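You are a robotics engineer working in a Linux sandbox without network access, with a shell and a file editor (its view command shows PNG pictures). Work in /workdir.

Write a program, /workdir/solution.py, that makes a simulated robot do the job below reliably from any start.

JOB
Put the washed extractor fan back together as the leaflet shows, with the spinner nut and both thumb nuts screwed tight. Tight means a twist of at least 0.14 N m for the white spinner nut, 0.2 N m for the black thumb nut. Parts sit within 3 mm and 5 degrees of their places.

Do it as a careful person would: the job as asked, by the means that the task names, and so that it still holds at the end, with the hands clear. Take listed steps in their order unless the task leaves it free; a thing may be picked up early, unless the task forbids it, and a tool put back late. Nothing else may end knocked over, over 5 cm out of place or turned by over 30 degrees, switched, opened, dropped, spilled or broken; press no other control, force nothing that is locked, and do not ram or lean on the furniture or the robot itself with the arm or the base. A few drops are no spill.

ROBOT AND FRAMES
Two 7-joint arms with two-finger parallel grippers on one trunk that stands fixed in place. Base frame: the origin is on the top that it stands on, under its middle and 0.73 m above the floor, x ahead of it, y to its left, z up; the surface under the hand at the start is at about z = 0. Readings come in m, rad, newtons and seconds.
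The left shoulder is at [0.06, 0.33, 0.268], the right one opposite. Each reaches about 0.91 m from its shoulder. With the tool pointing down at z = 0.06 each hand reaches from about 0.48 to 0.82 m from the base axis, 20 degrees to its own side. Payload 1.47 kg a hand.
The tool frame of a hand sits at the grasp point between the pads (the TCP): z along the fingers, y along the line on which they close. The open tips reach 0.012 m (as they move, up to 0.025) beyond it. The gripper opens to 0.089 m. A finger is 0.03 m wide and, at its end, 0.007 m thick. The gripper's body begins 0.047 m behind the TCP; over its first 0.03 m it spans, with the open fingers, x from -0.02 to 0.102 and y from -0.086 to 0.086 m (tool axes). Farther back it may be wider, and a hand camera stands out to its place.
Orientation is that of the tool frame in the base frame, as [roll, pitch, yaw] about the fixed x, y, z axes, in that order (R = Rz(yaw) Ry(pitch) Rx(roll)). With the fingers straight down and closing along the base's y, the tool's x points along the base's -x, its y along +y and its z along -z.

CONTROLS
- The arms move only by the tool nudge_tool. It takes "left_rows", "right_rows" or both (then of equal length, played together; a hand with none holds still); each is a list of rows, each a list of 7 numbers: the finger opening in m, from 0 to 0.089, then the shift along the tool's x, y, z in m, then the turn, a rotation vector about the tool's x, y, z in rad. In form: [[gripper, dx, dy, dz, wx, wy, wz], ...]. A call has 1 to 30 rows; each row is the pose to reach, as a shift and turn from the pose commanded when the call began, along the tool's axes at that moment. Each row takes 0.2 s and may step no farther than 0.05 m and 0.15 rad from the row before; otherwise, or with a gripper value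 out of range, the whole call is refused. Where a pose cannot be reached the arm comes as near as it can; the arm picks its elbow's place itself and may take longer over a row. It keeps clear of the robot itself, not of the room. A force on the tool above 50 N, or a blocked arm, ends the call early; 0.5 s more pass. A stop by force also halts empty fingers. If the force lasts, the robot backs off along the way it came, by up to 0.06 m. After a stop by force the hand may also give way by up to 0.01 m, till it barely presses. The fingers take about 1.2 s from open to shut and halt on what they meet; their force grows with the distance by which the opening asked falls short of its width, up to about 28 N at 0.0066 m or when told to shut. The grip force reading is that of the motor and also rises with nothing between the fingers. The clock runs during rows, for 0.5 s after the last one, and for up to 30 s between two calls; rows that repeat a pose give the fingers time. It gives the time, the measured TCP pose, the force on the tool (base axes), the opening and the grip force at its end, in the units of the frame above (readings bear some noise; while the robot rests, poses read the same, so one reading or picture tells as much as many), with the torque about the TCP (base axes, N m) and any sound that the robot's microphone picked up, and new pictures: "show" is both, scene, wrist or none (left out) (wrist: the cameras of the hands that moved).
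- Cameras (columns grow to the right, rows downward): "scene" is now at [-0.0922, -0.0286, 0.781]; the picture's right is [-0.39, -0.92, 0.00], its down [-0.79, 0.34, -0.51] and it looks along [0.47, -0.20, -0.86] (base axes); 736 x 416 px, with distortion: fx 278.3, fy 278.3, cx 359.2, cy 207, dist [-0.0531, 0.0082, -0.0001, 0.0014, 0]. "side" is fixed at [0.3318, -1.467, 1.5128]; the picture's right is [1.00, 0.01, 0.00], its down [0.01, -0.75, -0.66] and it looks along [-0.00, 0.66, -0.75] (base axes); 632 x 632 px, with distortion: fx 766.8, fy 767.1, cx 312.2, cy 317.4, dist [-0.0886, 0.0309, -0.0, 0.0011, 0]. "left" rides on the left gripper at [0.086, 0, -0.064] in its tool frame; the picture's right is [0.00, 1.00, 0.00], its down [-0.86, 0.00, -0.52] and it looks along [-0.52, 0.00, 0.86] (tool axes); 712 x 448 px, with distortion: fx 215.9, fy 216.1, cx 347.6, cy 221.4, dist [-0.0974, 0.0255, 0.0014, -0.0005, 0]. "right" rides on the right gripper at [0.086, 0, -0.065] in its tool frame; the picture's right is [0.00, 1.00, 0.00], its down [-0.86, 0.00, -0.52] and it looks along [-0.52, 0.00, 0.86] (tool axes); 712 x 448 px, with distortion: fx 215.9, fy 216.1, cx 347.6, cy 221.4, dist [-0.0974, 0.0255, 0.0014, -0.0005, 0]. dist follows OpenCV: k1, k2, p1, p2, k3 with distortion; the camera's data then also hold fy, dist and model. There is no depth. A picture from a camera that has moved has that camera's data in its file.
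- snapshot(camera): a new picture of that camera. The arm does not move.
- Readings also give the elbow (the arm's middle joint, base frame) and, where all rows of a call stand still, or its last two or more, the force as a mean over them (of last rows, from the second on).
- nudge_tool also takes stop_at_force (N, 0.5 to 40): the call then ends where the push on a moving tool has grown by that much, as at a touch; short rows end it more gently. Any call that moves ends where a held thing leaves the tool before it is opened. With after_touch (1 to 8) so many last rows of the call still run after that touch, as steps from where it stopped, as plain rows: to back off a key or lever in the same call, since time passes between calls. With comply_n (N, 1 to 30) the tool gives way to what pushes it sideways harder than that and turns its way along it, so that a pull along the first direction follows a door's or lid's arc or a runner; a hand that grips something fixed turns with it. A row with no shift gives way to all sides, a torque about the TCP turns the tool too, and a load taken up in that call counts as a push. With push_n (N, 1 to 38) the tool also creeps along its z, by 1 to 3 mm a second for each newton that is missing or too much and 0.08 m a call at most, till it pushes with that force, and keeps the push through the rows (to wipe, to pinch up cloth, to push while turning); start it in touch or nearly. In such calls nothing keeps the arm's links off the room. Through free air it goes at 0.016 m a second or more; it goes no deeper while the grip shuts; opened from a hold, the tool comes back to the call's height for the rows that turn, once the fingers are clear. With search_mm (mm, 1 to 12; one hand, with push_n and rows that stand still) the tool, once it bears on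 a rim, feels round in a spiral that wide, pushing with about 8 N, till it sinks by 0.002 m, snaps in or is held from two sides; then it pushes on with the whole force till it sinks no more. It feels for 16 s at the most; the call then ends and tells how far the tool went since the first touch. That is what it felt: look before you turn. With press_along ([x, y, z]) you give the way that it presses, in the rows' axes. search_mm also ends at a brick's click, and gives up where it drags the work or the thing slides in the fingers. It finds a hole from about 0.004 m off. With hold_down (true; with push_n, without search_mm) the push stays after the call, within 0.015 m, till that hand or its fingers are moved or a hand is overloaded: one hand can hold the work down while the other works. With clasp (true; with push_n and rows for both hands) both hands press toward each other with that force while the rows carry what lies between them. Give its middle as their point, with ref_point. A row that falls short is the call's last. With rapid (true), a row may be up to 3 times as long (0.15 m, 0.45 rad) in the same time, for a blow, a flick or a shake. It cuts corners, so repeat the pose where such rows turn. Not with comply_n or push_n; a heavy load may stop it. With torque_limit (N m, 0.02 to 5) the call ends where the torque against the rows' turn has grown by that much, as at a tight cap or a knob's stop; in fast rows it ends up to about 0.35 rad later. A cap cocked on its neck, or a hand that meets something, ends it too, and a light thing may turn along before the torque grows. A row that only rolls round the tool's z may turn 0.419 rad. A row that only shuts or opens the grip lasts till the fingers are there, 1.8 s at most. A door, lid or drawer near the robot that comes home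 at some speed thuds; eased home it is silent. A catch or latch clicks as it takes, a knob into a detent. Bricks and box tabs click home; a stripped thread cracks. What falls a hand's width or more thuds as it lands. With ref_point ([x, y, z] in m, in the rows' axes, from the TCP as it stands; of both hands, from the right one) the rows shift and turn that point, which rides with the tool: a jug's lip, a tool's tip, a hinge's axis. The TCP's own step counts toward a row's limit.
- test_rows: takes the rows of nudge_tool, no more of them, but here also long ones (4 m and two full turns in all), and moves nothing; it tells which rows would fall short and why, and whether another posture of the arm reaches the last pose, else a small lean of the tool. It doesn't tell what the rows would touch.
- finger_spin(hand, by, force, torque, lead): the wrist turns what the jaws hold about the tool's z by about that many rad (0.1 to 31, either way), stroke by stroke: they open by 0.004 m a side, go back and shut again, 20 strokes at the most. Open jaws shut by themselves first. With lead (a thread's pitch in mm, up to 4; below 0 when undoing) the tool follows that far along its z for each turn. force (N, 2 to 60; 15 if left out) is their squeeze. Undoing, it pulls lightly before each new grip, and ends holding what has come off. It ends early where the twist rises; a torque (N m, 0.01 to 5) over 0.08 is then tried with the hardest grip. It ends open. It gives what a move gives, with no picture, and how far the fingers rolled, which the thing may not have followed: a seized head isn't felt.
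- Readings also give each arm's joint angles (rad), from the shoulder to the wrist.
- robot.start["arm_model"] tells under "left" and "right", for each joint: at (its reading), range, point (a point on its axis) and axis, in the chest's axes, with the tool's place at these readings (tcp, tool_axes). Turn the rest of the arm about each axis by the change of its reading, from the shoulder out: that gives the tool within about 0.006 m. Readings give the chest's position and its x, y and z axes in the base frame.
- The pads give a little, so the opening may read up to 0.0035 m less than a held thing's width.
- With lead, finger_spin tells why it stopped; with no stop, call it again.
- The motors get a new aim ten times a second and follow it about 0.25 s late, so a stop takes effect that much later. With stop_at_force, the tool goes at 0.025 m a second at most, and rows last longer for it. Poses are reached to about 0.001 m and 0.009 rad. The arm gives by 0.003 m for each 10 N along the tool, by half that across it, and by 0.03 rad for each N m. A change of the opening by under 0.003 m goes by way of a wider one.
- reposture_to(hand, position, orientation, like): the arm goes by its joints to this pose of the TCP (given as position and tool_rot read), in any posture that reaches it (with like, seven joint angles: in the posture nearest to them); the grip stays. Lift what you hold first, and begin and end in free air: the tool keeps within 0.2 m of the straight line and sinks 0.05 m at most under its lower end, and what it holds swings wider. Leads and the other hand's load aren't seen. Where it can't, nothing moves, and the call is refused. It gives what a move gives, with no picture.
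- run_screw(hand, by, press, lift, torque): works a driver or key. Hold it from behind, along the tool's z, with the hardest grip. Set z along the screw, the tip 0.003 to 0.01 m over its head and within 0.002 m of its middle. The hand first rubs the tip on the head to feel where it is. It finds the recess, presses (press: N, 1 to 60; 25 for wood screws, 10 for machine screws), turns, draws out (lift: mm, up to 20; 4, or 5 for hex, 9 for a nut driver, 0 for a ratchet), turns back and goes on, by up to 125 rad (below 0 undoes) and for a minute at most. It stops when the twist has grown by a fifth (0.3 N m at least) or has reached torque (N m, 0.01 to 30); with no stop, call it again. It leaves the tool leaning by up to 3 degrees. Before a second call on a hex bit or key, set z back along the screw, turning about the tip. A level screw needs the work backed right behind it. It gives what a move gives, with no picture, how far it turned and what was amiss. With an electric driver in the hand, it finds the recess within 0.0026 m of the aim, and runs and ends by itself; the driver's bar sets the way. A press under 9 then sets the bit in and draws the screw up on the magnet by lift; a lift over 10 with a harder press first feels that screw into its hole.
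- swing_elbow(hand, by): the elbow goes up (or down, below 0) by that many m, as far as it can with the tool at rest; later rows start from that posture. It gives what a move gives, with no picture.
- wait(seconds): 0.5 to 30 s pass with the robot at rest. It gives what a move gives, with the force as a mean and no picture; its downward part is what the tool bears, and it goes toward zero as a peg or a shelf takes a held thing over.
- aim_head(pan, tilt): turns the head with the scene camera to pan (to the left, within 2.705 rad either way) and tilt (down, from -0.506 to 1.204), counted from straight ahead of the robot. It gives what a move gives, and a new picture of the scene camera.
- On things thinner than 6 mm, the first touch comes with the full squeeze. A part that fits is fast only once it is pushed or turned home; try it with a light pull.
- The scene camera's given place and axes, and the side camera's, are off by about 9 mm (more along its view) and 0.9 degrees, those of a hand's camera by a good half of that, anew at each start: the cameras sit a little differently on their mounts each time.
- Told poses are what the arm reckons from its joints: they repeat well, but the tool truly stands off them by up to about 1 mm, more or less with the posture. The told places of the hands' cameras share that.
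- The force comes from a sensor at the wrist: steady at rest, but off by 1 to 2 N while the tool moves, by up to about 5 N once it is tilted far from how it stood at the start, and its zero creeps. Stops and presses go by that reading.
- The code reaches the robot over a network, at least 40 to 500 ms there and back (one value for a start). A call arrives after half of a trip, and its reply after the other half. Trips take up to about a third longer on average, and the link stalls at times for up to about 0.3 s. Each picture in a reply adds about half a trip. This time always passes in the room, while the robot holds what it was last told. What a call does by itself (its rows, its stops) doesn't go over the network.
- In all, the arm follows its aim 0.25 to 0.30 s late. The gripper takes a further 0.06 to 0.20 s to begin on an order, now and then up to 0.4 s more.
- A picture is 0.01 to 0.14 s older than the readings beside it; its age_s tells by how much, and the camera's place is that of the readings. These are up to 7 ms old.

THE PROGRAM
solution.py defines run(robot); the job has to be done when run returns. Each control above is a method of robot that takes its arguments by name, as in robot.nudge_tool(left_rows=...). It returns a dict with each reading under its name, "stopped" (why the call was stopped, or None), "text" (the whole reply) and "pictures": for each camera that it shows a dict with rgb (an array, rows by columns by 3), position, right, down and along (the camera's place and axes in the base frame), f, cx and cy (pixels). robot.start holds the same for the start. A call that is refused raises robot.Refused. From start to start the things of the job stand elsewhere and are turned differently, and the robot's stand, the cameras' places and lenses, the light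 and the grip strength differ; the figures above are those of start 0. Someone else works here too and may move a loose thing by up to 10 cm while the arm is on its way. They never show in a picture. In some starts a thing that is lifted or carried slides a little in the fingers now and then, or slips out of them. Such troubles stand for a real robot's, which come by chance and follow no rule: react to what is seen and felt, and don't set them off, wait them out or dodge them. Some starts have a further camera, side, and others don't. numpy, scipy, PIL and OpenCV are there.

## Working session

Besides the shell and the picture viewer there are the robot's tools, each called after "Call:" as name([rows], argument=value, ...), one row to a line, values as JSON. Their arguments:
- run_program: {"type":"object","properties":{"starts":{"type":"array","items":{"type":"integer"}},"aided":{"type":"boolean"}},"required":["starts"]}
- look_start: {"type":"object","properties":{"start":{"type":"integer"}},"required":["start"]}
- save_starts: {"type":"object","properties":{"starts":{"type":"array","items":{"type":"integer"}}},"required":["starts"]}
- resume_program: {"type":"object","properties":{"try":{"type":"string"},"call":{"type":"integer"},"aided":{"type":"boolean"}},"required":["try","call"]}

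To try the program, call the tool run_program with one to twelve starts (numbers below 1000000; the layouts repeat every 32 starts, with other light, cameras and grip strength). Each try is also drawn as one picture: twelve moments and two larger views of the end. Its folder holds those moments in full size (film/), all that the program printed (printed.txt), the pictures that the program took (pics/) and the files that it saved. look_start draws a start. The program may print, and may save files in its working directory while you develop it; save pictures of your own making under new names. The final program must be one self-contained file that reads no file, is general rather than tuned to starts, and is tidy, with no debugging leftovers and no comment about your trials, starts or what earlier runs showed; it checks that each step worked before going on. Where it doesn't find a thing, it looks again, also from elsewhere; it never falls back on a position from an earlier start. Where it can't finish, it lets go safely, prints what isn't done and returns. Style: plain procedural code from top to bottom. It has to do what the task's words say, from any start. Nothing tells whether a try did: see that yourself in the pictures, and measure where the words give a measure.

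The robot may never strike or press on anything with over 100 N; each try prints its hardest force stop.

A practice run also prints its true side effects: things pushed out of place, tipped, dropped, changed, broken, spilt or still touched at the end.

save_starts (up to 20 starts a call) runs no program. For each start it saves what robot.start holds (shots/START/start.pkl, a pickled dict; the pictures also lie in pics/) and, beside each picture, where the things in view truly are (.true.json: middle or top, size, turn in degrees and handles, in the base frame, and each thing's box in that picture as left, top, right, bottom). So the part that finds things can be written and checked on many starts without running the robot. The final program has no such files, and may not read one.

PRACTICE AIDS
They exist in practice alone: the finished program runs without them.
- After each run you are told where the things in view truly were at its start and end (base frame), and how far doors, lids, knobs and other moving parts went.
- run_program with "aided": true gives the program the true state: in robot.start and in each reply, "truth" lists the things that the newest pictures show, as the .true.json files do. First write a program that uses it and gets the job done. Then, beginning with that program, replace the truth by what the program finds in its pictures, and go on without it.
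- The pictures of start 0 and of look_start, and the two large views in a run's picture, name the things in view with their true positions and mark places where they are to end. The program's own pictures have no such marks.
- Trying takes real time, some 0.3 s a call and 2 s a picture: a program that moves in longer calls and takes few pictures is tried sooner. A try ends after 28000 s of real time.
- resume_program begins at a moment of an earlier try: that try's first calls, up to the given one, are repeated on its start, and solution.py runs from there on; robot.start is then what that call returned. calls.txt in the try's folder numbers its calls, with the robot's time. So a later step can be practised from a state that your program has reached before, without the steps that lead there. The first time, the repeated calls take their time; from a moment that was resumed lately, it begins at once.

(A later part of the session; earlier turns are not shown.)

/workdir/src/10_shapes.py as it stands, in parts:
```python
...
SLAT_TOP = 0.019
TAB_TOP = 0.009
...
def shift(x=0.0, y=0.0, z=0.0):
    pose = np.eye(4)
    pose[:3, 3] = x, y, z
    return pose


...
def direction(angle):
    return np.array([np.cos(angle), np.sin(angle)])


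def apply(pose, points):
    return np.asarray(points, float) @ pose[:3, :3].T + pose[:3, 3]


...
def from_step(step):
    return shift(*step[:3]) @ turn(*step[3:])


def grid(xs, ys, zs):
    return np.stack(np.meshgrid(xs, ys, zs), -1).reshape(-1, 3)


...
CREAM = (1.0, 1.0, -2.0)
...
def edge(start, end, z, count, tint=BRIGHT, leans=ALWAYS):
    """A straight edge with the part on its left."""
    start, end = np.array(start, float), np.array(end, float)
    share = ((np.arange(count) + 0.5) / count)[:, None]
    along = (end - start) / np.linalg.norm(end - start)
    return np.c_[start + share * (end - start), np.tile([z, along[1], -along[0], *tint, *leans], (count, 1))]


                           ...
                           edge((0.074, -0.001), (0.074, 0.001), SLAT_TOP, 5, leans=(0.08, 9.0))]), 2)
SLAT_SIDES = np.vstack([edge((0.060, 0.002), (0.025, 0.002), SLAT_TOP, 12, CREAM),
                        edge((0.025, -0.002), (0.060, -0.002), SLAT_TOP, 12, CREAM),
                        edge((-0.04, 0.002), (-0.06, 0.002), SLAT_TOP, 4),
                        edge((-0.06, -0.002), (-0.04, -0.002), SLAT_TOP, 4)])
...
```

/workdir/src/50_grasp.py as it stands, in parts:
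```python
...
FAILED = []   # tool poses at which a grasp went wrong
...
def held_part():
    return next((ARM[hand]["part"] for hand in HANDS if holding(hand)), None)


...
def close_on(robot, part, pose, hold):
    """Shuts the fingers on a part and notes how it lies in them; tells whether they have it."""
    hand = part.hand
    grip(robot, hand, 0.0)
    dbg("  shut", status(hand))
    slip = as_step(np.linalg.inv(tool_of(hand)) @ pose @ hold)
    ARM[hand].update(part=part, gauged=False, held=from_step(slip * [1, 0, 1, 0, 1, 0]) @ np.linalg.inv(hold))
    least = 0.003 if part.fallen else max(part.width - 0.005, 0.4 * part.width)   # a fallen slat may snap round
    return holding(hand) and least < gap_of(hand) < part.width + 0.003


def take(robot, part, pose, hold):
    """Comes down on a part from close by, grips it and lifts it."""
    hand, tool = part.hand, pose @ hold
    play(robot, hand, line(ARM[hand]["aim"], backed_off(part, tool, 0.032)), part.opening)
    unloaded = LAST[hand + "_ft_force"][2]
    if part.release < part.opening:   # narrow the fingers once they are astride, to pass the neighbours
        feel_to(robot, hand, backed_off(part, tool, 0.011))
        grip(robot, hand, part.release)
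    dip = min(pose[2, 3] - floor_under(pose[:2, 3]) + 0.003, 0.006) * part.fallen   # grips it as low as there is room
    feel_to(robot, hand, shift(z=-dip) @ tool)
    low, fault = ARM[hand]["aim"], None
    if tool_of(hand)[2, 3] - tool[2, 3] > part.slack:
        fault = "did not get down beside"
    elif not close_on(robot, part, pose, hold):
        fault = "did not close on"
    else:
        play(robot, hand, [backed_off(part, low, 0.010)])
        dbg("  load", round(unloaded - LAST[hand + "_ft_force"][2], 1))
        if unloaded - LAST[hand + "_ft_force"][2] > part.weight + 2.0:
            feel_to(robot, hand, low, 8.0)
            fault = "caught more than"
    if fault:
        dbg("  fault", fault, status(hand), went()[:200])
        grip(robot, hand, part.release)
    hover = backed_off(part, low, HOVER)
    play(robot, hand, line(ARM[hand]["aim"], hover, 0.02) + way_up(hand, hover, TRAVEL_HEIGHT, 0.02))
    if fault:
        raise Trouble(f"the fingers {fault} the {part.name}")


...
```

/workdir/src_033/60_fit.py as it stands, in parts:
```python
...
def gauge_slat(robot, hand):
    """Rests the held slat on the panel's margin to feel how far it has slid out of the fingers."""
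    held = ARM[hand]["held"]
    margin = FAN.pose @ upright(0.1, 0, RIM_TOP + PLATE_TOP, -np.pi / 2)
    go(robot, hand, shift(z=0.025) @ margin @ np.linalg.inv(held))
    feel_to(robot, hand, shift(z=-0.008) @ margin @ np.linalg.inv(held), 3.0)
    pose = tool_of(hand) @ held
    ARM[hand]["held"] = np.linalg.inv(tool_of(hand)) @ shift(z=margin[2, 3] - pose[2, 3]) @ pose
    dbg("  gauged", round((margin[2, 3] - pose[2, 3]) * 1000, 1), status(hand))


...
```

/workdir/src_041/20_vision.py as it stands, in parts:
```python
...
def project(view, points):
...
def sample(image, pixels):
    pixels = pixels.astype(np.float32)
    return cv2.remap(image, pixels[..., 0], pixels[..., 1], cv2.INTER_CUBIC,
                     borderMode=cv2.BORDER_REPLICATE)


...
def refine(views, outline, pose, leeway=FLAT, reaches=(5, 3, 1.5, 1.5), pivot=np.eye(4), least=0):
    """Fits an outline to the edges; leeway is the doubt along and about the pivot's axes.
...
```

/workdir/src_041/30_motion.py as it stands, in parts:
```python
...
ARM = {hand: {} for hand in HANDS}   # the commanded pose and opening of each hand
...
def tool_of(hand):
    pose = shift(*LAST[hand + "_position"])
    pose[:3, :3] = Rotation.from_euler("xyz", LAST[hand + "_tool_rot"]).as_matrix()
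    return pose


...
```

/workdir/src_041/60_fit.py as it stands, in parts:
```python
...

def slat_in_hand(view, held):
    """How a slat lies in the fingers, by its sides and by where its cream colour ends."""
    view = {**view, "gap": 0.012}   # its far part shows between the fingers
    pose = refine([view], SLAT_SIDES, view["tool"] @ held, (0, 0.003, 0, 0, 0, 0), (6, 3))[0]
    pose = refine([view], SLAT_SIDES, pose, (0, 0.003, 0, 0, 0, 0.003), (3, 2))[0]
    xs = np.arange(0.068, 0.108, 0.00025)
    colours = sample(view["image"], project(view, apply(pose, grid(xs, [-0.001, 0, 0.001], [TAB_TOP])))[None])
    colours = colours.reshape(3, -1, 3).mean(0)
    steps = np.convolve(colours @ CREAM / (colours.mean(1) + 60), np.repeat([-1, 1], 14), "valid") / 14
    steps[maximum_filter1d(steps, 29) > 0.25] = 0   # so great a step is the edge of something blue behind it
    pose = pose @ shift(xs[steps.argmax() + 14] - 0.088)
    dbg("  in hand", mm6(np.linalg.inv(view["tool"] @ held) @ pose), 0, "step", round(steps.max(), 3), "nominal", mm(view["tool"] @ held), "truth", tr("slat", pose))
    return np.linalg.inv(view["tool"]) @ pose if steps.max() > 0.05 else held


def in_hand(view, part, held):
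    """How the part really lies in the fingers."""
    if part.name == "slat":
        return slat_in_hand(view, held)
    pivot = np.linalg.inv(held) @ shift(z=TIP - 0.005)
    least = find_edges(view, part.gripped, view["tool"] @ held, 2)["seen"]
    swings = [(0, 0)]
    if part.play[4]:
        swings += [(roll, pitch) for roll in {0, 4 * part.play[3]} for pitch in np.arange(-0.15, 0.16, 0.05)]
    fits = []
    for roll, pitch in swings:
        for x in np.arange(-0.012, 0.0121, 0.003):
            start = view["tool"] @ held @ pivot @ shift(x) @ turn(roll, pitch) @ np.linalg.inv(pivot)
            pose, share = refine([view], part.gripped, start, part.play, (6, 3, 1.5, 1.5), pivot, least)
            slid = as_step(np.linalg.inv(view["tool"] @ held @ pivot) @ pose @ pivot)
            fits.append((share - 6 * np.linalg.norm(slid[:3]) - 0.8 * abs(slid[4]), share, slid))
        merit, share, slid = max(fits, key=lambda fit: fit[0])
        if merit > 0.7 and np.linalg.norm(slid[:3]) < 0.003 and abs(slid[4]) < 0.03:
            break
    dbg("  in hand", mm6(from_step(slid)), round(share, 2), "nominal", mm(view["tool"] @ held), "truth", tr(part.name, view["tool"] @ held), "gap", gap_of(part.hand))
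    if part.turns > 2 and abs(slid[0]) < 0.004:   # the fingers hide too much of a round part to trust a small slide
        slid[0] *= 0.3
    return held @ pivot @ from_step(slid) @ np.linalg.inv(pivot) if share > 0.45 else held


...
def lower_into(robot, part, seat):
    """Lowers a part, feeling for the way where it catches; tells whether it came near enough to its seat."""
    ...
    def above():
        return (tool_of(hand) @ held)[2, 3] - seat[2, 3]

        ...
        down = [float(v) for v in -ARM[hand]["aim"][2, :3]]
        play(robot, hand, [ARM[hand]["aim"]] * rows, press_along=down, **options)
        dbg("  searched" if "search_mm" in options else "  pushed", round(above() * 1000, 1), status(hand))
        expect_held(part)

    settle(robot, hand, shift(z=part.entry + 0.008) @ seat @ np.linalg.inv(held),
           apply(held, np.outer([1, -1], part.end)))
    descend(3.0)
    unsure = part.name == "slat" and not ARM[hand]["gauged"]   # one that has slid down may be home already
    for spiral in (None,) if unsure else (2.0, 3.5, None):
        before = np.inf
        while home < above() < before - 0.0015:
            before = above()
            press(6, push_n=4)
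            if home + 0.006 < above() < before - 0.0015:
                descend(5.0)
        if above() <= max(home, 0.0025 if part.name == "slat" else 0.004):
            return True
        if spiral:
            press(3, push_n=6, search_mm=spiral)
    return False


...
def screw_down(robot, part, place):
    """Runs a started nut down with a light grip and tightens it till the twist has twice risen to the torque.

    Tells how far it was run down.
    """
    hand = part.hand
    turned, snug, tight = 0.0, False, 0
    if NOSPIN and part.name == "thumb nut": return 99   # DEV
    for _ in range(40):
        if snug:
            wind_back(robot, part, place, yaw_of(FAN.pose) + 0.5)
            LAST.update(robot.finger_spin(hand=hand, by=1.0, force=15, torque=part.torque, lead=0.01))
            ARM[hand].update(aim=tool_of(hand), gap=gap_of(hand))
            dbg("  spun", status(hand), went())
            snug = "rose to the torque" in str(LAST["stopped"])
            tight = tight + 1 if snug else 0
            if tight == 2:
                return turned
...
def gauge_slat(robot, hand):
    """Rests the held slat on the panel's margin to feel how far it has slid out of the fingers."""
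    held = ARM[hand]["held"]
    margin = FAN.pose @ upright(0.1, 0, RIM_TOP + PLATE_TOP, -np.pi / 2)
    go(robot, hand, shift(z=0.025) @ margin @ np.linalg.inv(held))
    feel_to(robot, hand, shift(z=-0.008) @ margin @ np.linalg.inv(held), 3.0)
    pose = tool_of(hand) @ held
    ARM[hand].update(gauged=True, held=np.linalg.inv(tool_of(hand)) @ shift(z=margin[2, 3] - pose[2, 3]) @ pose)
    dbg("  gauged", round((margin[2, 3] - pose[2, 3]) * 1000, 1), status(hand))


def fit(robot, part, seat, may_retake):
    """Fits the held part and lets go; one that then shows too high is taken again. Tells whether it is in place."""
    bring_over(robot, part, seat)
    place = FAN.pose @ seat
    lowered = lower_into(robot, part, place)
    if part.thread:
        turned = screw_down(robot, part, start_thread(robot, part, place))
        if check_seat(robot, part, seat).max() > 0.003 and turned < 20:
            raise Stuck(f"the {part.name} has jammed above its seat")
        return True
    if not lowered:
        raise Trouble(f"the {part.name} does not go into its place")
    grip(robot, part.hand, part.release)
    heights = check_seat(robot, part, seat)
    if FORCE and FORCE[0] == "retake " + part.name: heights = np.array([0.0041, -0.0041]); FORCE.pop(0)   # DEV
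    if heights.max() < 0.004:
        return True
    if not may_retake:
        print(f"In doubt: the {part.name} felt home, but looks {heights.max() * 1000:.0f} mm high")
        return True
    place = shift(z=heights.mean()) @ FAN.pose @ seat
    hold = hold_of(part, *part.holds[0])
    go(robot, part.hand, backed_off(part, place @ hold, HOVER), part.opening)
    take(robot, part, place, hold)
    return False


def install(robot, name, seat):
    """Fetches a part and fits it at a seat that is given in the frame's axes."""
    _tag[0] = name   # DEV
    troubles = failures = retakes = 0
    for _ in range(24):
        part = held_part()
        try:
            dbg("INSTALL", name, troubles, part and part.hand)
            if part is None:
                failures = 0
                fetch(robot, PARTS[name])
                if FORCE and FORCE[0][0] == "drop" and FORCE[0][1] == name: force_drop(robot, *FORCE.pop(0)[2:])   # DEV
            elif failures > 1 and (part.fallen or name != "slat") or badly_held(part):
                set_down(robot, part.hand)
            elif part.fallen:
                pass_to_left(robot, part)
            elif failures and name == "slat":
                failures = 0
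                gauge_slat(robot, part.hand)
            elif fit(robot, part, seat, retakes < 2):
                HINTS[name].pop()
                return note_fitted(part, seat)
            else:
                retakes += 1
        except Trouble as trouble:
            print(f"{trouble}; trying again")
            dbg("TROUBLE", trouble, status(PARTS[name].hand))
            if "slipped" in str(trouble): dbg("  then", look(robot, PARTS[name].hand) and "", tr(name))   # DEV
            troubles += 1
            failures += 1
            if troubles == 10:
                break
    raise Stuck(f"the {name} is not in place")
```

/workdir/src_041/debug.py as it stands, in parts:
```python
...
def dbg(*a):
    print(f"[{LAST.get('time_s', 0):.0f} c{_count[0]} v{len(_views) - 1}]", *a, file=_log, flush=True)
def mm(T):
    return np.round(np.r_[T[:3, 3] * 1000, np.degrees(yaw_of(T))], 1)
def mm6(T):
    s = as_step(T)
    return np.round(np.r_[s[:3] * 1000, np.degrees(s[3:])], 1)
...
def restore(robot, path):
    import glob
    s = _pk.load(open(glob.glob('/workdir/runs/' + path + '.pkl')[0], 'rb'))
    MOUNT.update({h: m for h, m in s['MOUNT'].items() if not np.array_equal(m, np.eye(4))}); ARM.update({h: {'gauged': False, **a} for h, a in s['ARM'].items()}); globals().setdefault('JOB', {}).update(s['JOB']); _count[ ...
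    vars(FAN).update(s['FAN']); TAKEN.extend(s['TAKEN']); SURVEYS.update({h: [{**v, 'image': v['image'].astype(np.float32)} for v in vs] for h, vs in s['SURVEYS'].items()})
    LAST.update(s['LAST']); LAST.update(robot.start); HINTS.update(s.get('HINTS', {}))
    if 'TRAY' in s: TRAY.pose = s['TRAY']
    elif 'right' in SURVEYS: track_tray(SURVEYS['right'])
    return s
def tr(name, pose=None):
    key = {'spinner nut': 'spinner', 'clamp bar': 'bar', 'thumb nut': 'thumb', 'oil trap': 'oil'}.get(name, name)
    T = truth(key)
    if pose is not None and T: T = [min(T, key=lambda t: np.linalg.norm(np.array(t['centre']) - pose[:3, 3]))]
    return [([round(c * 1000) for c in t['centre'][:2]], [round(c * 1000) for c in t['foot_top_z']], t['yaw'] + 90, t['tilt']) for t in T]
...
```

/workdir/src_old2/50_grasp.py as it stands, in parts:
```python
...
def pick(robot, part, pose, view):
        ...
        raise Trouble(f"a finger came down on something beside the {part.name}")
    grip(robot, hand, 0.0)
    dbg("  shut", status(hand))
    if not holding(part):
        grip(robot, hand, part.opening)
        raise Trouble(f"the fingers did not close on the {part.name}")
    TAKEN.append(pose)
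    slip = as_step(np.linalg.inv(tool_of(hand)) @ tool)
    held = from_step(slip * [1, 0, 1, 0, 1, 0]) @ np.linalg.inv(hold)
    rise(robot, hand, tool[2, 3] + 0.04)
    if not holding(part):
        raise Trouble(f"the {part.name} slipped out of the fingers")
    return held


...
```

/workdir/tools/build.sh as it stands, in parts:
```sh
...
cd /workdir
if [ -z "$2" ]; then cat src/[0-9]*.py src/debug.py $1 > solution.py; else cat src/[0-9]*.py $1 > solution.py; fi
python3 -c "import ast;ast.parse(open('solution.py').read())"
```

View /tmp/a.png

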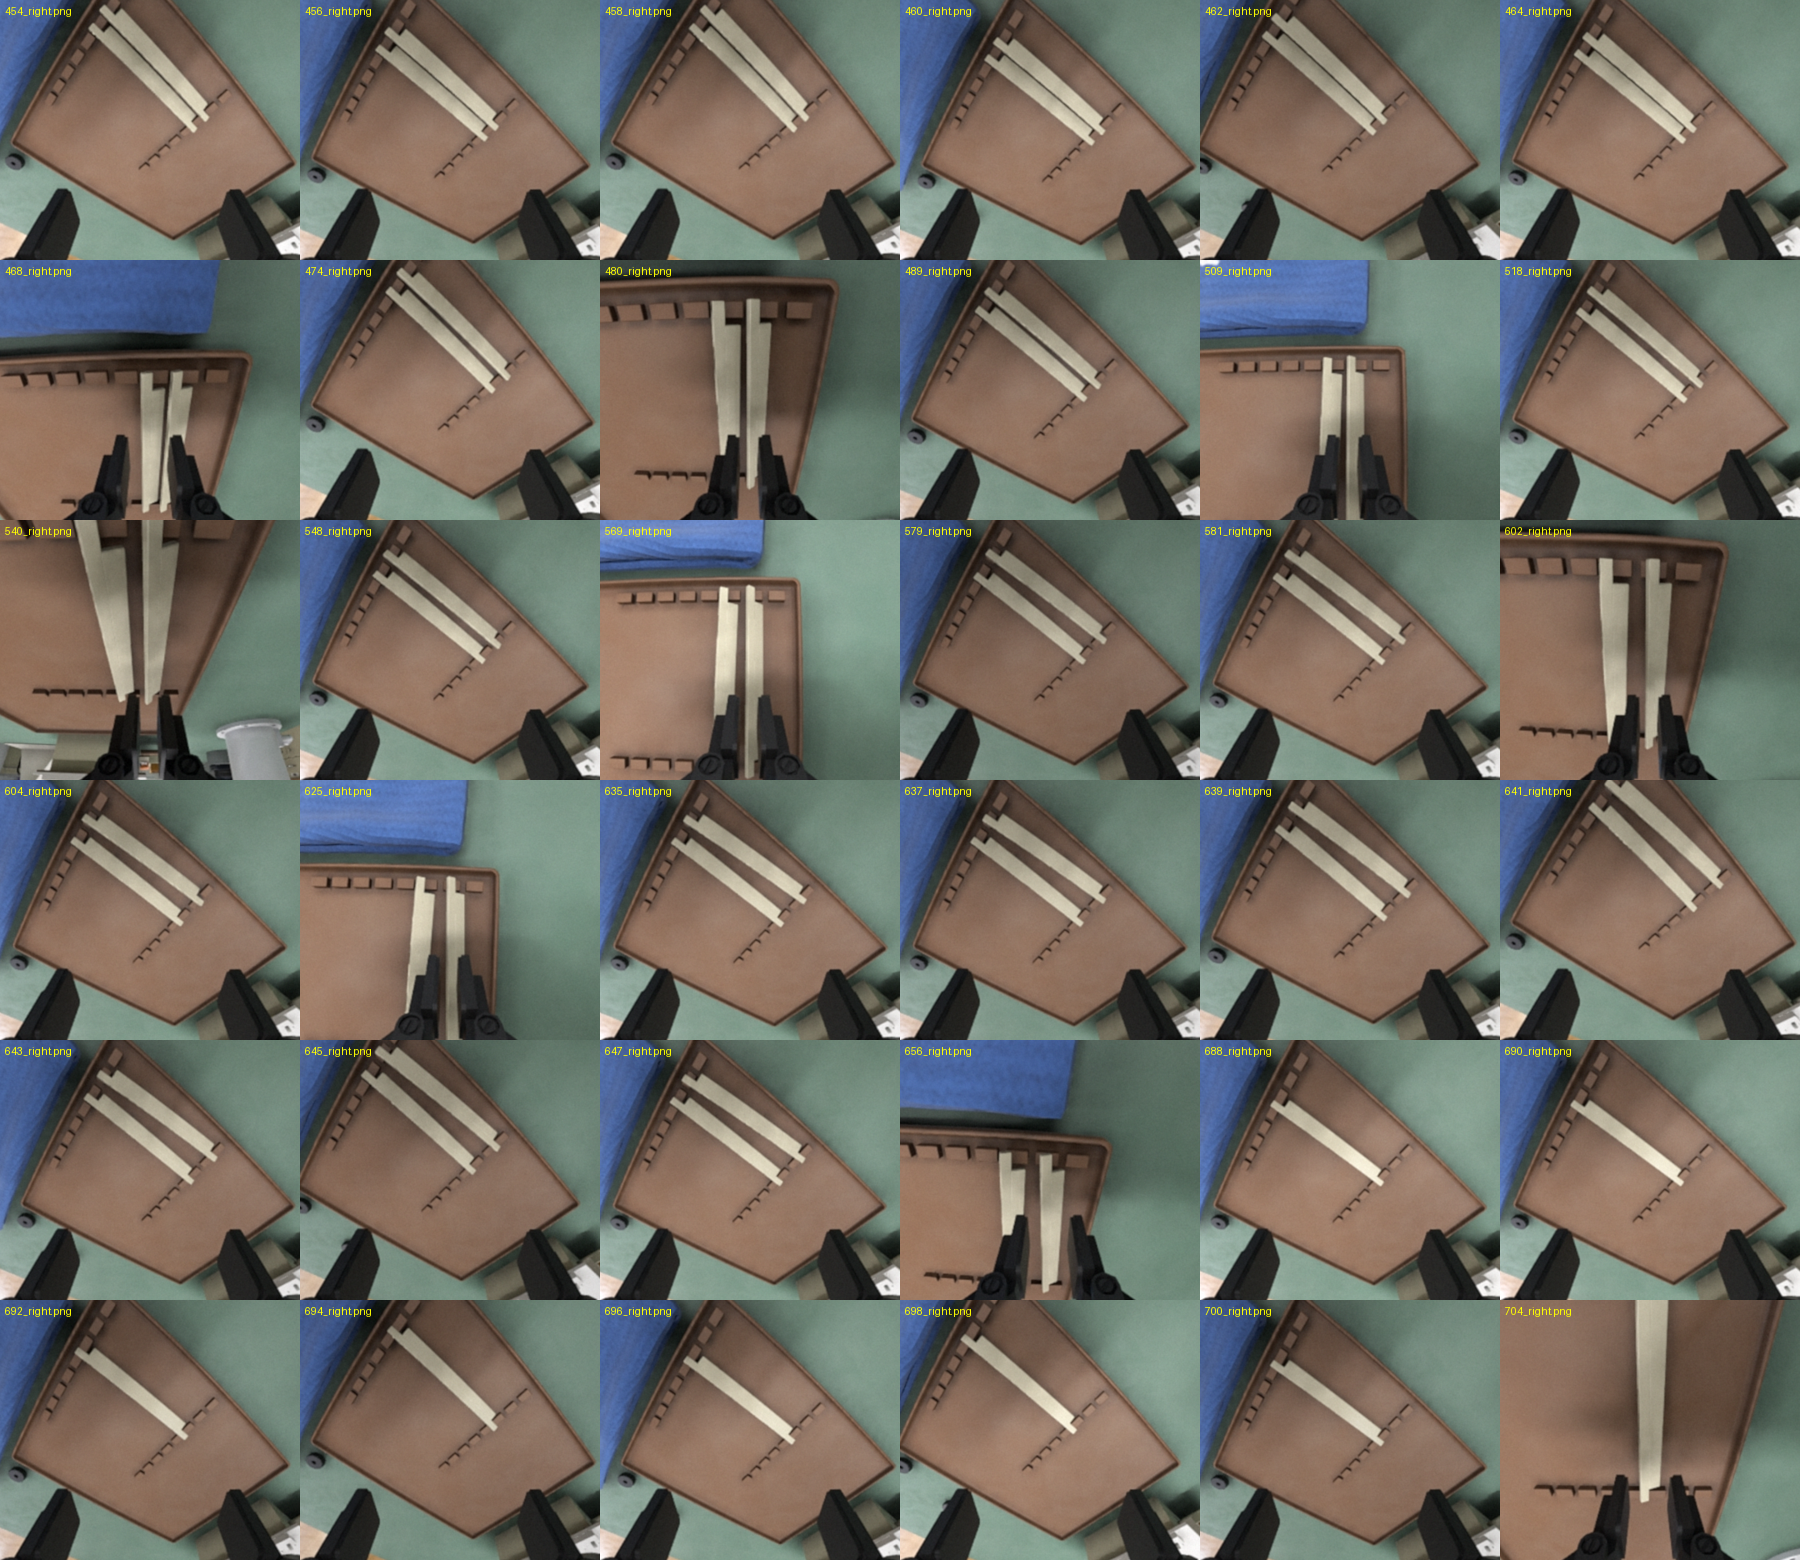

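```bash
cd /workdir && python3 - <<'E'
import re
def sub(f,a,b):
    s=open(f).read(); assert s.count(a)==1,(f,a,s.count(a)); open(f,'w').write(s.replace(a,b))
sub('src/10_shapes.py','''SLAT_SIDES = np.vstack([edge((0.060, 0.002), (0.025, 0.002), SLAT_TOP, 12, CREAM),
                        edge((0.025, -0.002), (0.060, -0.002), SLAT_TOP, 12, CREAM),''','''SLAT_SIDES = np.vstack([edge((0.072, 0.002), (0.020, 0.002), SLAT_TOP, 16, CREAM),
                        edge((0.020, -0.002), (0.072, -0.002), SLAT_TOP, 16, CREAM),''')
sub('src/50_grasp.py','''    ARM[hand].update(part=part, gauged=False, held=from_step(slip * [1, 0, 1, 0, 1, 0]) @ np.linalg.inv(hold))
''','''    held = from_step(slip * [1, 0, 1, 0, 1, 0]) @ np.linalg.inv(hold)
    ARM[hand].update(part=part, held=held, measured=False, gauged=0)
''')
sub('src/50_grasp.py','''    take(robot, part, pose, hold)
    FAILED.clear()
''','''    take(robot, part, pose, hold)
    ARM[part.hand]["measured"] = True
    FAILED.clear()
''')
s=open('src/60_fit.py').read()
a=s.index('def slat_in_hand'); b=s.index('def in_hand')
s=s[:a]+'''def slat_in_hand(view, held):
    """How a slat lies in the fingers, by its sides and, if that is in doubt, by where its cream colour ends."""
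    arm, view = ARM[view["hand"]], {**view, "gap": 0.012}   # its far part shows between the fingers
    pose = refine([view], SLAT_SIDES, view["tool"] @ held, (0, 0.003, 0, 0, 0, 0), (6, 3))[0]
    pose = refine([view], SLAT_SIDES, pose, (0, 0.003, 0, 0, 0, 0.003), (3, 2))[0]
    steps = np.zeros(1)   # DEV
    if not arm["measured"] or arm["gauged"] > 1:
        xs = np.arange(0.070, 0.106, 0.00025)
        colours = sample(view["image"], project(view, apply(pose, grid(xs, [-0.001, 0, 0.001], [TAB_TOP])))[None])
        colours = colours.reshape(3, -1, 3).mean(0)
        steps = np.convolve(colours @ CREAM / (colours.mean(1) + 300), np.repeat([-1, 1], 8), "valid") / 8
        steps[maximum_filter1d(steps, 17) > 0.125] = 0   # so great a step is the edge of something blue behind it
        if steps.max() > 0.025:
            pose = pose @ shift(xs[steps.argmax() + 8] - 0.0885)
    dbg("  in hand", mm6(np.linalg.inv(view["tool"] @ held) @ pose), 0, "step", round(steps.max(), 3), "nominal", mm(view["tool"] @ held), "truth", tr("slat", pose))
    return np.linalg.inv(view["tool"]) @ pose


'''+s[b:]
open('src/60_fit.py','w').write(s)
sub('src/60_fit.py','''    unsure = part.name == "slat" and not ARM[hand]["gauged"]   # one that has slid down may be home already
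    for spiral in (None,) if unsure else (2.0, 3.5, None):
''','''    spirals, lowest, highest = (2.0, 3.5), -np.inf, max(home, 0.004)
    if part.name == "slat":   # it may be home already, if it has slid down; a wide spiral would drag it off its slots
        spirals, lowest, highest = (2.0,) if ARM[hand]["gauged"] else (), -0.0045, 0.0025
    for spiral in (*spirals, None):
''')
sub('src/60_fit.py','''        if above() <= max(home, 0.0025 if part.name == "slat" else 0.004):
            return True
''','''        if above() <= highest:
            return above() > lowest
''')
sub('src/60_fit.py','''    ARM[hand].update(gauged=True, held=np.linalg.inv(tool_of(hand)) @ shift(z=margin[2, 3] - pose[2, 3]) @ pose)
''','''    ARM[hand]["held"] = np.linalg.inv(tool_of(hand)) @ shift(z=margin[2, 3] - pose[2, 3]) @ pose
    ARM[hand]["gauged"] += 1
''')
sub('src/60_fit.py','''def fit(robot, part, seat, may_retake):''','''def fit(robot, part, seat, troubles, may_retake):''')
sub('src/60_fit.py','''    lowered = lower_into(robot, part, place)
''','''    stray = 0.0006 * bool(part.thread and troubles)   # a nut that has missed its thread is aimed a little differently
    lowered = lower_into(robot, part, shift(*stray * direction(2.4 * troubles)) @ place)
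''')
sub('src/60_fit.py','''fit(robot, part, seat, retakes < 2)''','''fit(robot, part, seat, troubles, retakes < 2)''')
sub('src/60_fit.py','''    for _ in range(24):
        part = held_part()''','''    for _ in range(40):
        part = held_part()''')
sub('src/60_fit.py','''troubles == 10''','''troubles == 16''')
sub('src/debug.py',"{'gauged': False, **a}","{'gauged': 0, 'measured': False, **a}")
E
grep -n "gauged\|measured" src/*.py | cut -c1-170; diff src/60_fit.py src_041/60_fit.py | grep -c '^[<>]'; cat src/dev3.py
```

```text
src/50_grasp.py:157:    ARM[hand].update(part=part, held=held, measured=False, gauged=0)
src/50_grasp.py:208:    ARM[part.hand]["measured"] = True
src/60_fit.py:38:    if not arm["measured"] or arm["gauged"] > 1:
src/60_fit.py:123:        spirals, lowest, highest = (2.0,) if ARM[hand]["gauged"] else (), -0.0045, 0.0025
src/60_fit.py:240:    ARM[hand]["gauged"] += 1
src/60_fit.py:241:    dbg("  gauged", round((margin[2, 3] - pose[2, 3]) * 1000, 1), status(hand))
src/debug.py:51:    MOUNT.update({h: m for h, m in s['MOUNT'].items() if not np.array_equal(m, np.eye(4))}); ARM.update({h: {'gauged': 0, 'measured': False, **a} for h, a
45


# ------------------------------------------------------------------- the job

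STEPS = (   # the parts in the order of the leaflet, each with its seat in the frame's axes
    [("collar", upright(0, 0, MOTOR_TOP)),
     ("propeller", upright(0, 0, COLLAR_TOP)),
     ("spinner nut", upright(0, 0, HUB_TOP, NUT_HEADING)),
     ("oil trap", upright(POCKET_X, 0, POCKET_FLOOR, np.pi / 2)),
     ("panel", upright(0, 0, RIM_TOP))]
    + [("slat", upright(slot * SLOT_PITCH, 0, RIM_TOP + PLATE_TOP, -np.pi / 2)) for slot in range(3, -4, -1)]
    + [("clamp bar", upright(0, y, RIM_TOP + RAIL_TOP)) for y in (-STUD_Y, STUD_Y)]
    + [("thumb nut", upright(0, y, RIM_TOP + RAIL_TOP + BAR_TOP, NUT_HEADING)) for y in (-STUD_Y, STUD_Y)])


def stand_down(robot, hand):
    """Puts back what a hand still holds and takes the hand out of the way."""
    try:
        if holding(hand):
            set_down(robot, hand)
        park(robot, hand)
    except (Trouble, robot.Refused) as trouble:
        print(f"The {hand} hand is not clear: {trouble}")


RESUME = None   # DEV
UNTIL = 99   # DEV
NOSPIN = False   # DEV
FORCE = []   # DEV
DEV_SKIP = True   # DEV
CK = [1, 2, 3, 4, 6, 7, 8, 9, 10, 11, 12, 13, 15, 16, 18, 19]   # DEV
LAYOUTS = {0: {'extractor fan frame': [0.301, -0.201], 'black shaft collar': [0.156, -0.462], 'blue propeller': [0.266, -0.415], 'orange oil trap': [0.376, -0.384], 'white spinner nut': [0.526, -0.532]}, 1: {'extractor fan frame': [0.357, 0.05], 'black shaft collar': [0.191, -0.243], 'blue propeller': [0.316, -0.165], 'orange oil trap': [0.44, -0.394], 'white spinner nut': [0.182, -0.045]}, 2: {'extractor fan frame': [0.307, -0.2], 'black shaft collar': [0.363, -0.389], 'blue propeller': [0.266, -0.415], 'orange oil trap': [0.39, -0.637], 'white spinner nut': [0.129, -0.532]}, 3: {'extractor fan frame': [0.307, -0.2], 'black shaft collar': [0.403, -0.37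], 'blue propeller': [0.266, -0.415], 'orange oil trap': [0.404, -0.585], 'white spinner nut': [0.403, -0.425]}, 4: {'extractor fan frame': [0.307, -0.2], 'black shaft collar': [0.368, -0.4], 'blue propeller': [0.266, -0.415], 'orange oil trap': [0.389, -0.626], 'white spinner nut': [0.511, -0.614]}, 5: {'extractor fan frame': [0.307, -0.2], 'black shaft collar': [0.132, -0.458], 'blue propeller': [0.266, -0.415], 'orange oil trap': [0.405, -0.625], 'white spinner nut': [0.39, -0.422]}, 6: {'extractor fan frame': [0.307, -0.2], 'black shaft collar': [0.386, -0.48], 'blue propeller': [0.266, -0.415], 'orange oil trap': [0.526, -0.562], 'white spinner nut': [0.133, -0.523]}, 7: {'extractor fan frame': [0.357, -0.2], 'black shaft collar': [0.453, -0.571], 'blue propeller': [0.316, -0.415], 'orange oil trap': [0.541, -0.645], 'white spinner nut': [0.442, -0.438]}, 8: {'extractor fan frame': [0.357, 0.05], 'black shaft collar': [0.417, -0.4], 'blue propeller': [0.316, -0.165], 'orange oil trap': [0.562, -0.367], 'white spinner nut': [0.18, -0.237]}, 9: {'extractor fan frame': [0.307, -0.2], 'black shaft collar': [0.376, -0.365], 'blue propeller': [0.266, -0.415], 'orange oil trap': [0.384, -0.622], 'white spinner nut': [0.489, -0.527]}, 10: {'extractor fan frame': [0.307, -0.2], 'black shaft collar': [0.516, -0.592], 'blue propeller': [0.266, -0.415], 'orange oil trap': [0.405, -0.625], 'white spinner nut': [0.516, -0.513]}, 11: {'extractor fan frame': [0.307, -0.2], 'black shaft collar': [0.473, -0.677], 'blue propeller': [0.266, -0.415], 'orange oil trap': [0.132, -0.598], 'white spinner nut': [0.138, -0.501]}, 12: {'extractor fan frame': [0.307, -0.2], 'black shaft collar': [0.114, -0.248], 'blue propeller': [0.266, -0.415], 'orange oil trap': [0.065, -0.527], 'white spinner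 nut': [0.407, -0.614]}, 13: {'extractor fan frame': [0.307, -0.2], 'black shaft collar': [0.385, -0.461], 'blue propeller': [0.266, -0.415], 'orange oil trap': [0.394, -0.625], 'white spinner nut': [0.478, -0.53]}, 14: {'extractor fan frame': [0.307, -0.2], 'black shaft collar': [0.403, -0.37], 'blue propeller': [0.266, -0.415], 'orange oil trap': [0.405, -0.625], 'white spinner nut': [0.134, -0.396]}, 15: {'extractor fan frame': [0.307, -0.2], 'black shaft collar': [0.375, -0.558], 'blue propeller': [0.266, -0.415], 'orange oil trap': [0.525, -0.624], 'white spinner nut': [0.403, -0.425]}, 16: {'extractor fan frame': [0.357, -0.2], 'black shaft collar': [0.557, -0.496], 'blue propeller': [0.315, -0.416], 'orange oil trap': [0.465, -0.636], 'white spinner nut': [0.431, -0.36]}, 17: {'extractor fan frame': [0.307, -0.2], 'black shaft collar': [0.144, -0.224], 'blue propeller': [0.266, -0.415], 'orange oil trap': [0.13, -0.601], 'white spinner nut': [0.518, -0.532]}, 18: {'extractor fan frame': [0.307, -0.2], 'black shaft collar': [0.367, -0.353], 'blue propeller': [0.266, -0.415], 'orange oil trap': [0.404, -0.542], 'white spinner nut': [0.403, -0.425]}, 19: {'extractor fan frame': [0.307, 0.1], 'black shaft collar': [0.398, -0.049], 'blue propeller': [0.266, -0.115], 'orange oil trap': [0.391, -0.284], 'white spinner nut': [0.52, -0.334]}, 20: {'extractor fan frame': [0.307, 0.0], 'black shaft collar': [0.488, -0.416], 'blue propeller': [0.281, -0.206], 'orange oil trap': [0.405, -0.425], 'white spinner nut': [0.145, -0.147]}, 21: {'extractor fan frame': [0.307, -0.2], 'black shaft collar': [0.372, -0.35], 'blue propeller': [0.264, -0.416], 'orange oil trap': [0.403, -0.627], 'white spinner nut': [0.402, -0.427]}, 22: {'extractor fan frame': [0.357, 0.05], 'black shaft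 collar': [0.453, -0.12], 'blue propeller': [0.316, -0.165], 'orange oil trap': [0.555, -0.351], 'white spinner nut': [0.433, -0.18]}, 23: {'extractor fan frame': [0.357, 0.05], 'black shaft collar': [0.425, -0.097], 'blue propeller': [0.316, -0.165], 'orange oil trap': [0.455, -0.375], 'white spinner nut': [0.139, -0.134]}, 24: {'extractor fan frame': [0.307, -0.2], 'black shaft collar': [0.375, -0.358], 'blue propeller': [0.266, -0.415], 'orange oil trap': [0.404, -0.606], 'white spinner nut': [0.403, -0.425]}, 25: {'extractor fan frame': [0.357, -0.2], 'black shaft collar': [0.453, -0.37], 'blue propeller': [0.316, -0.415], 'orange oil trap': [0.428, -0.509], 'white spinner nut': [0.453, -0.425]}, 26: {'extractor fan frame': [0.307, -0.2], 'black shaft collar': [0.109, -0.192], 'blue propeller': [0.266, -0.415], 'orange oil trap': [0.507, -0.635], 'white spinner nut': [0.006, -0.495]}, 27: {'extractor fan frame': [0.357, -0.2], 'black shaft collar': [0.422, -0.49], 'blue propeller': [0.316, -0.415], 'orange oil trap': [0.451, -0.578], 'white spinner nut': [0.453, -0.425]}, 28: {'extractor fan frame': [0.357, -0.2], 'black shaft collar': [0.415, -0.641], 'blue propeller': [0.316, -0.415], 'orange oil trap': [0.462, -0.554], 'white spinner nut': [0.453, -0.425]}, 29: {'extractor fan frame': [0.307, -0.2], 'black shaft collar': [0.365, -0.371], 'blue propeller': [0.266, -0.415], 'orange oil trap': [0.509, -0.651], 'white spinner nut': [0.13, -0.465]}, 30: {'extractor fan frame': [0.307, -0.2], 'black shaft collar': [0.388, -0.559], 'blue propeller': [0.266, -0.415], 'orange oil trap': [0.405, -0.625], 'white spinner nut': [0.146, -0.455]}, 31: {'extractor fan frame': [0.307, 0.0], 'black shaft collar': [0.118, -0.001], 'blue propeller': [0.253, -0.205], 'orange oil trap':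 [0.377, -0.419], 'white spinner nut': [0.508, -0.315]}}

def stage(robot, name, plan):
    part = PARTS[name]; _tag[0] = name
    for action in plan:
        try:
            dbg("INSTALL", name, 0, action)
            kind, pose, view = locate(robot, part)
            dbg("FOUND", name, kind_of(kind) or "upright", mm(pose), "truth", tr(name, pose))
            HINTS[name].append(pose)
            if action == "look" or action == "recover" and not kind.upset:
                break
            if action == "force":
                kind = DROPPED[name][0]; pose = max(spot(view, kind, pose), key=lambda f: f[0])[2]
            elif not kind.upset:
                if name == "oil trap":
                    kind = DROPPED[name][0]; pose = pose @ turn(z=np.pi / 2)
                else:
                    kind = upset_part(name, part.outline, part.width, 24)
            elif action == "flip" and kind.turns == 1:
                kind = upset_part(name, placed(kind.outline, yaw=np.pi), kind.width, 1); DROPPED[name].append(kind); pose = pose @ turn(z=np.pi)
                try: pick(robot, kind, pose, view)
                finally: DROPPED[name].pop()
                kind = None
            if kind: pick(robot, kind, pose, view)
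            set_down(robot, "right")
        except (Trouble, ValueError) as trouble:
            dbg("TROUBLE", trouble, status("right"))
            if holding("right"): set_down(robot, "right")
        except Stuck as reason:
            dbg("SKIPPED", reason, tr(name)); break
    HINTS[name].clear(); FAILED.clear()

def kind_of(part):
    ids = [id(k) for k in DROPPED.get(part.name, [])] + [id(part)]
    return 'kind%d' % ids.index(id(part)) if part.fallen or part.upset else ''

def run(robot):
    robot = _Proxy(robot)
    LAST.update(robot.start)
    for hand in HANDS:
        ARM[hand].update(aim=tool_of(hand), gap=WIDE_OPEN)
    now = {t["name"]: np.array(t["centre"][:2]) for t in robot.start["truth"]}
    layout = min(LAYOUTS, key=lambda k: np.mean([np.linalg.norm(now[n] - c) for n, c in LAYOUTS[k].items() if n in now] or [9]))
    rng = np.random.default_rng(layout)
    dbg("layout", layout)
    park(robot, "left"); calibrate(robot, "right")
    if layout in (11, 15, 22, 24, 28):
        stage(robot, "thumb nut", ["tip", "flip"] + ["recover"] * 4)
        stage(robot, "spinner nut", ["tip", "flip"] + ["recover"] * 4)
        stage(robot, "collar", ["tip"] + ["recover"] * 3)
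        stage(robot, "oil trap", ["tip", "force", "look"])
    else:
        drops = {rng.integers(0, 4), rng.integers(4, 7), 6}
        for k, (name, seat) in enumerate(STEPS[4:12]):
            FORCE.clear()
            if k - 1 in drops:
                FORCE.append(("drop", "slat", (rng.uniform(-0.008, 0.008), rng.uniform(-0.008, 0.008)), rng.uniform(0.035, 0.08), 0.0, rng.normal(0, 0.06), rng.choice([-1, 1]) * rng.uniform(0.2, 0.5)))
                dbg("PLANNED", FORCE[0])
            try:
                install(robot, name, seat)
            except Stuck as reason:
                print("SKIPPED", reason); dbg("SKIPPED", reason)
                if held_part(): break
    for hand in sorted(HANDS, key=holding, reverse=True):
        stand_down(robot, hand)
```

```bash
cd /workdir && ls && diff -r src src_041 | head -200; cat tools/final.sh tools/full.sh
```

```text
pics
runs
shots
solution.py
src
src_028
src_033
src_035
src_038
src_039
src_040
src_041
src_old
src_old2
src_pre038
start0
tools
v
diff -r src/10_shapes.py src_041/10_shapes.py
221,222c221,222
< SLAT_SIDES = np.vstack([edge((0.072, 0.002), (0.020, 0.002), SLAT_TOP, 16, CREAM),
<                         edge((0.020, -0.002), (0.072, -0.002), SLAT_TOP, 16, CREAM),
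---
> SLAT_SIDES = np.vstack([edge((0.060, 0.002), (0.025, 0.002), SLAT_TOP, 12, CREAM),
>                         edge((0.025, -0.002), (0.060, -0.002), SLAT_TOP, 12, CREAM),
diff -r src/50_grasp.py src_041/50_grasp.py
156,157c156
<     held = from_step(slip * [1, 0, 1, 0, 1, 0]) @ np.linalg.inv(hold)
<     ARM[hand].update(part=part, held=held, measured=False, gauged=0)
---
>     ARM[hand].update(part=part, gauged=False, held=from_step(slip * [1, 0, 1, 0, 1, 0]) @ np.linalg.inv(hold))
208d206
<     ARM[part.hand]["measured"] = True
diff -r src/60_fit.py src_041/60_fit.py
33,34c33,34
<     """How a slat lies in the fingers, by its sides and, if that is in doubt, by where its cream colour ends."""
<     arm, view = ARM[view["hand"]], {**view, "gap": 0.012}   # its far part shows between the fingers
---
>     """How a slat lies in the fingers, by its sides and by where its cream colour ends."""
>     view = {**view, "gap": 0.012}   # its far part shows between the fingers
37,45c37,42
<     steps = np.zeros(1)   # DEV
<     if not arm["measured"] or arm["gauged"] > 1:
<         xs = np.arange(0.070, 0.106, 0.00025)
<         colours = sample(view["image"], project(view, apply(pose, grid(xs, [-0.001, 0, 0.001], [TAB_TOP])))[None])
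<         colours = colours.reshape(3, -1, 3).mean(0)
<         steps = np.convolve(colours @ CREAM / (colours.mean(1) + 300), np.repeat([-1, 1], 8), "valid") / 8
<         steps[maximum_filter1d(steps, 17) > 0.125] = 0   # so great a step is the edge of something blue behind it
<         if steps.max() > 0.025:
<             pose = pose @ shift(xs[steps.argmax() + 8] - 0.0885)
---
>     xs = np.arange(0.068, 0.108, 0.00025)
>     colours = sample(view["image"], project(view, apply(pose, grid(xs, [-0.001, 0, 0.001], [TAB_TOP])))[None])
>     colours = colours.reshape(3, -1, 3).mean(0)
>     steps = np.convolve(colours @ CREAM / (colours.mean(1) + 60), np.repeat([-1, 1], 14), "valid") / 14
>     steps[maximum_filter1d(steps, 29) > 0.25] = 0   # so great a step is the edge of something blue behind it
>     pose = pose @ shift(xs[steps.argmax() + 14] - 0.088)
47c44
<     return np.linalg.inv(view["tool"]) @ pose
---
>     return np.linalg.inv(view["tool"]) @ pose if steps.max() > 0.05 else held
121,124c118,119
<     spirals, lowest, highest = (2.0, 3.5), -np.inf, max(home, 0.004)
<     if part.name == "slat":   # it may be home already, if it has slid down; a wide spiral would drag it off its slots
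<         spirals, lowest, highest = (2.0,) if ARM[hand]["gauged"] else (), -0.0045, 0.0025
<     for spiral in (*spirals, None):
---
>     unsure = part.name == "slat" and not ARM[hand]["gauged"]   # one that has slid down may be home already
>     for spiral in (None,) if unsure else (2.0, 3.5, None):
131,132c126,127
<         if above() <= highest:
<             return above() > lowest
---
>         if above() <= max(home, 0.0025 if part.name == "slat" else 0.004):
>             return True
239,240c234
<     ARM[hand]["held"] = np.linalg.inv(tool_of(hand)) @ shift(z=margin[2, 3] - pose[2, 3]) @ pose
<     ARM[hand]["gauged"] += 1
---
>     ARM[hand].update(gauged=True, held=np.linalg.inv(tool_of(hand)) @ shift(z=margin[2, 3] - pose[2, 3]) @ pose)
244c238
< def fit(robot, part, seat, troubles, may_retake):
---
> def fit(robot, part, seat, may_retake):
248,249c242
<     stray = 0.0006 * bool(part.thread and troubles)   # a nut that has missed its thread is aimed a little differently
<     lowered = lower_into(robot, part, shift(*stray * direction(2.4 * troubles)) @ place)
---
>     lowered = lower_into(robot, part, place)
276c269
<     for _ in range(40):
---
>     for _ in range(24):
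291c284
<             elif fit(robot, part, seat, troubles, retakes < 2):
---
>             elif fit(robot, part, seat, retakes < 2):
302c295
<             if troubles == 16:
---
>             if troubles == 10:
diff -r src/debug.py src_041/debug.py
51c51
<     MOUNT.update({h: m for h, m in s['MOUNT'].items() if not np.array_equal(m, np.eye(4))}); ARM.update({h: {'gauged': 0, 'measured': False, **a} for h, a in s['ARM'].items()}); globals().setdefault('JOB', {}).update(s['JOB']); _count[0] = s['count']
---
>     MOUNT.update({h: m for h, m in s['MOUNT'].items() if not np.array_equal(m, np.eye(4))}); ARM.update({h: {'gauged': False, **a} for h, a in s['ARM'].items()}); globals().setdefault('JOB', {}).update(s['JOB']); _count[0] = s['count']
Only in src_041: solution_tidy.py
#!/bin/bash
# builds the tidy solution.py
cd /workdir
cat src/[0-9]*.py src/main_full.py | grep -v -E '^\s*dbg\(|# DEV$' > solution.py
python3 -c "import ast;ast.parse(open('solution.py').read())" && grep -n -E 'dbg|_tag|FORCE|NOSPIN|checkpoint|mm6?\(|\btr\(|status\(' solution.py; wc -l solution.py
#!/bin/bash
# full.sh [RUN STEP [UNTIL [FORCE]]]
cd /workdir
if [ -n "$1" ]; then sed "s/^RESUME = None/RESUME = ('$1', $2)/; s/^UNTIL = 99/UNTIL = ${3:-99}/; s/^FORCE = \[\]/FORCE = [$4]/" src/main_full.py > /tmp/_m.py; grep "checkpoint $2\$" runs/$1/log.txt; else cp src/main_full.py /tmp/_m.py; fi
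tools/build.sh /tmp/_m.py
```

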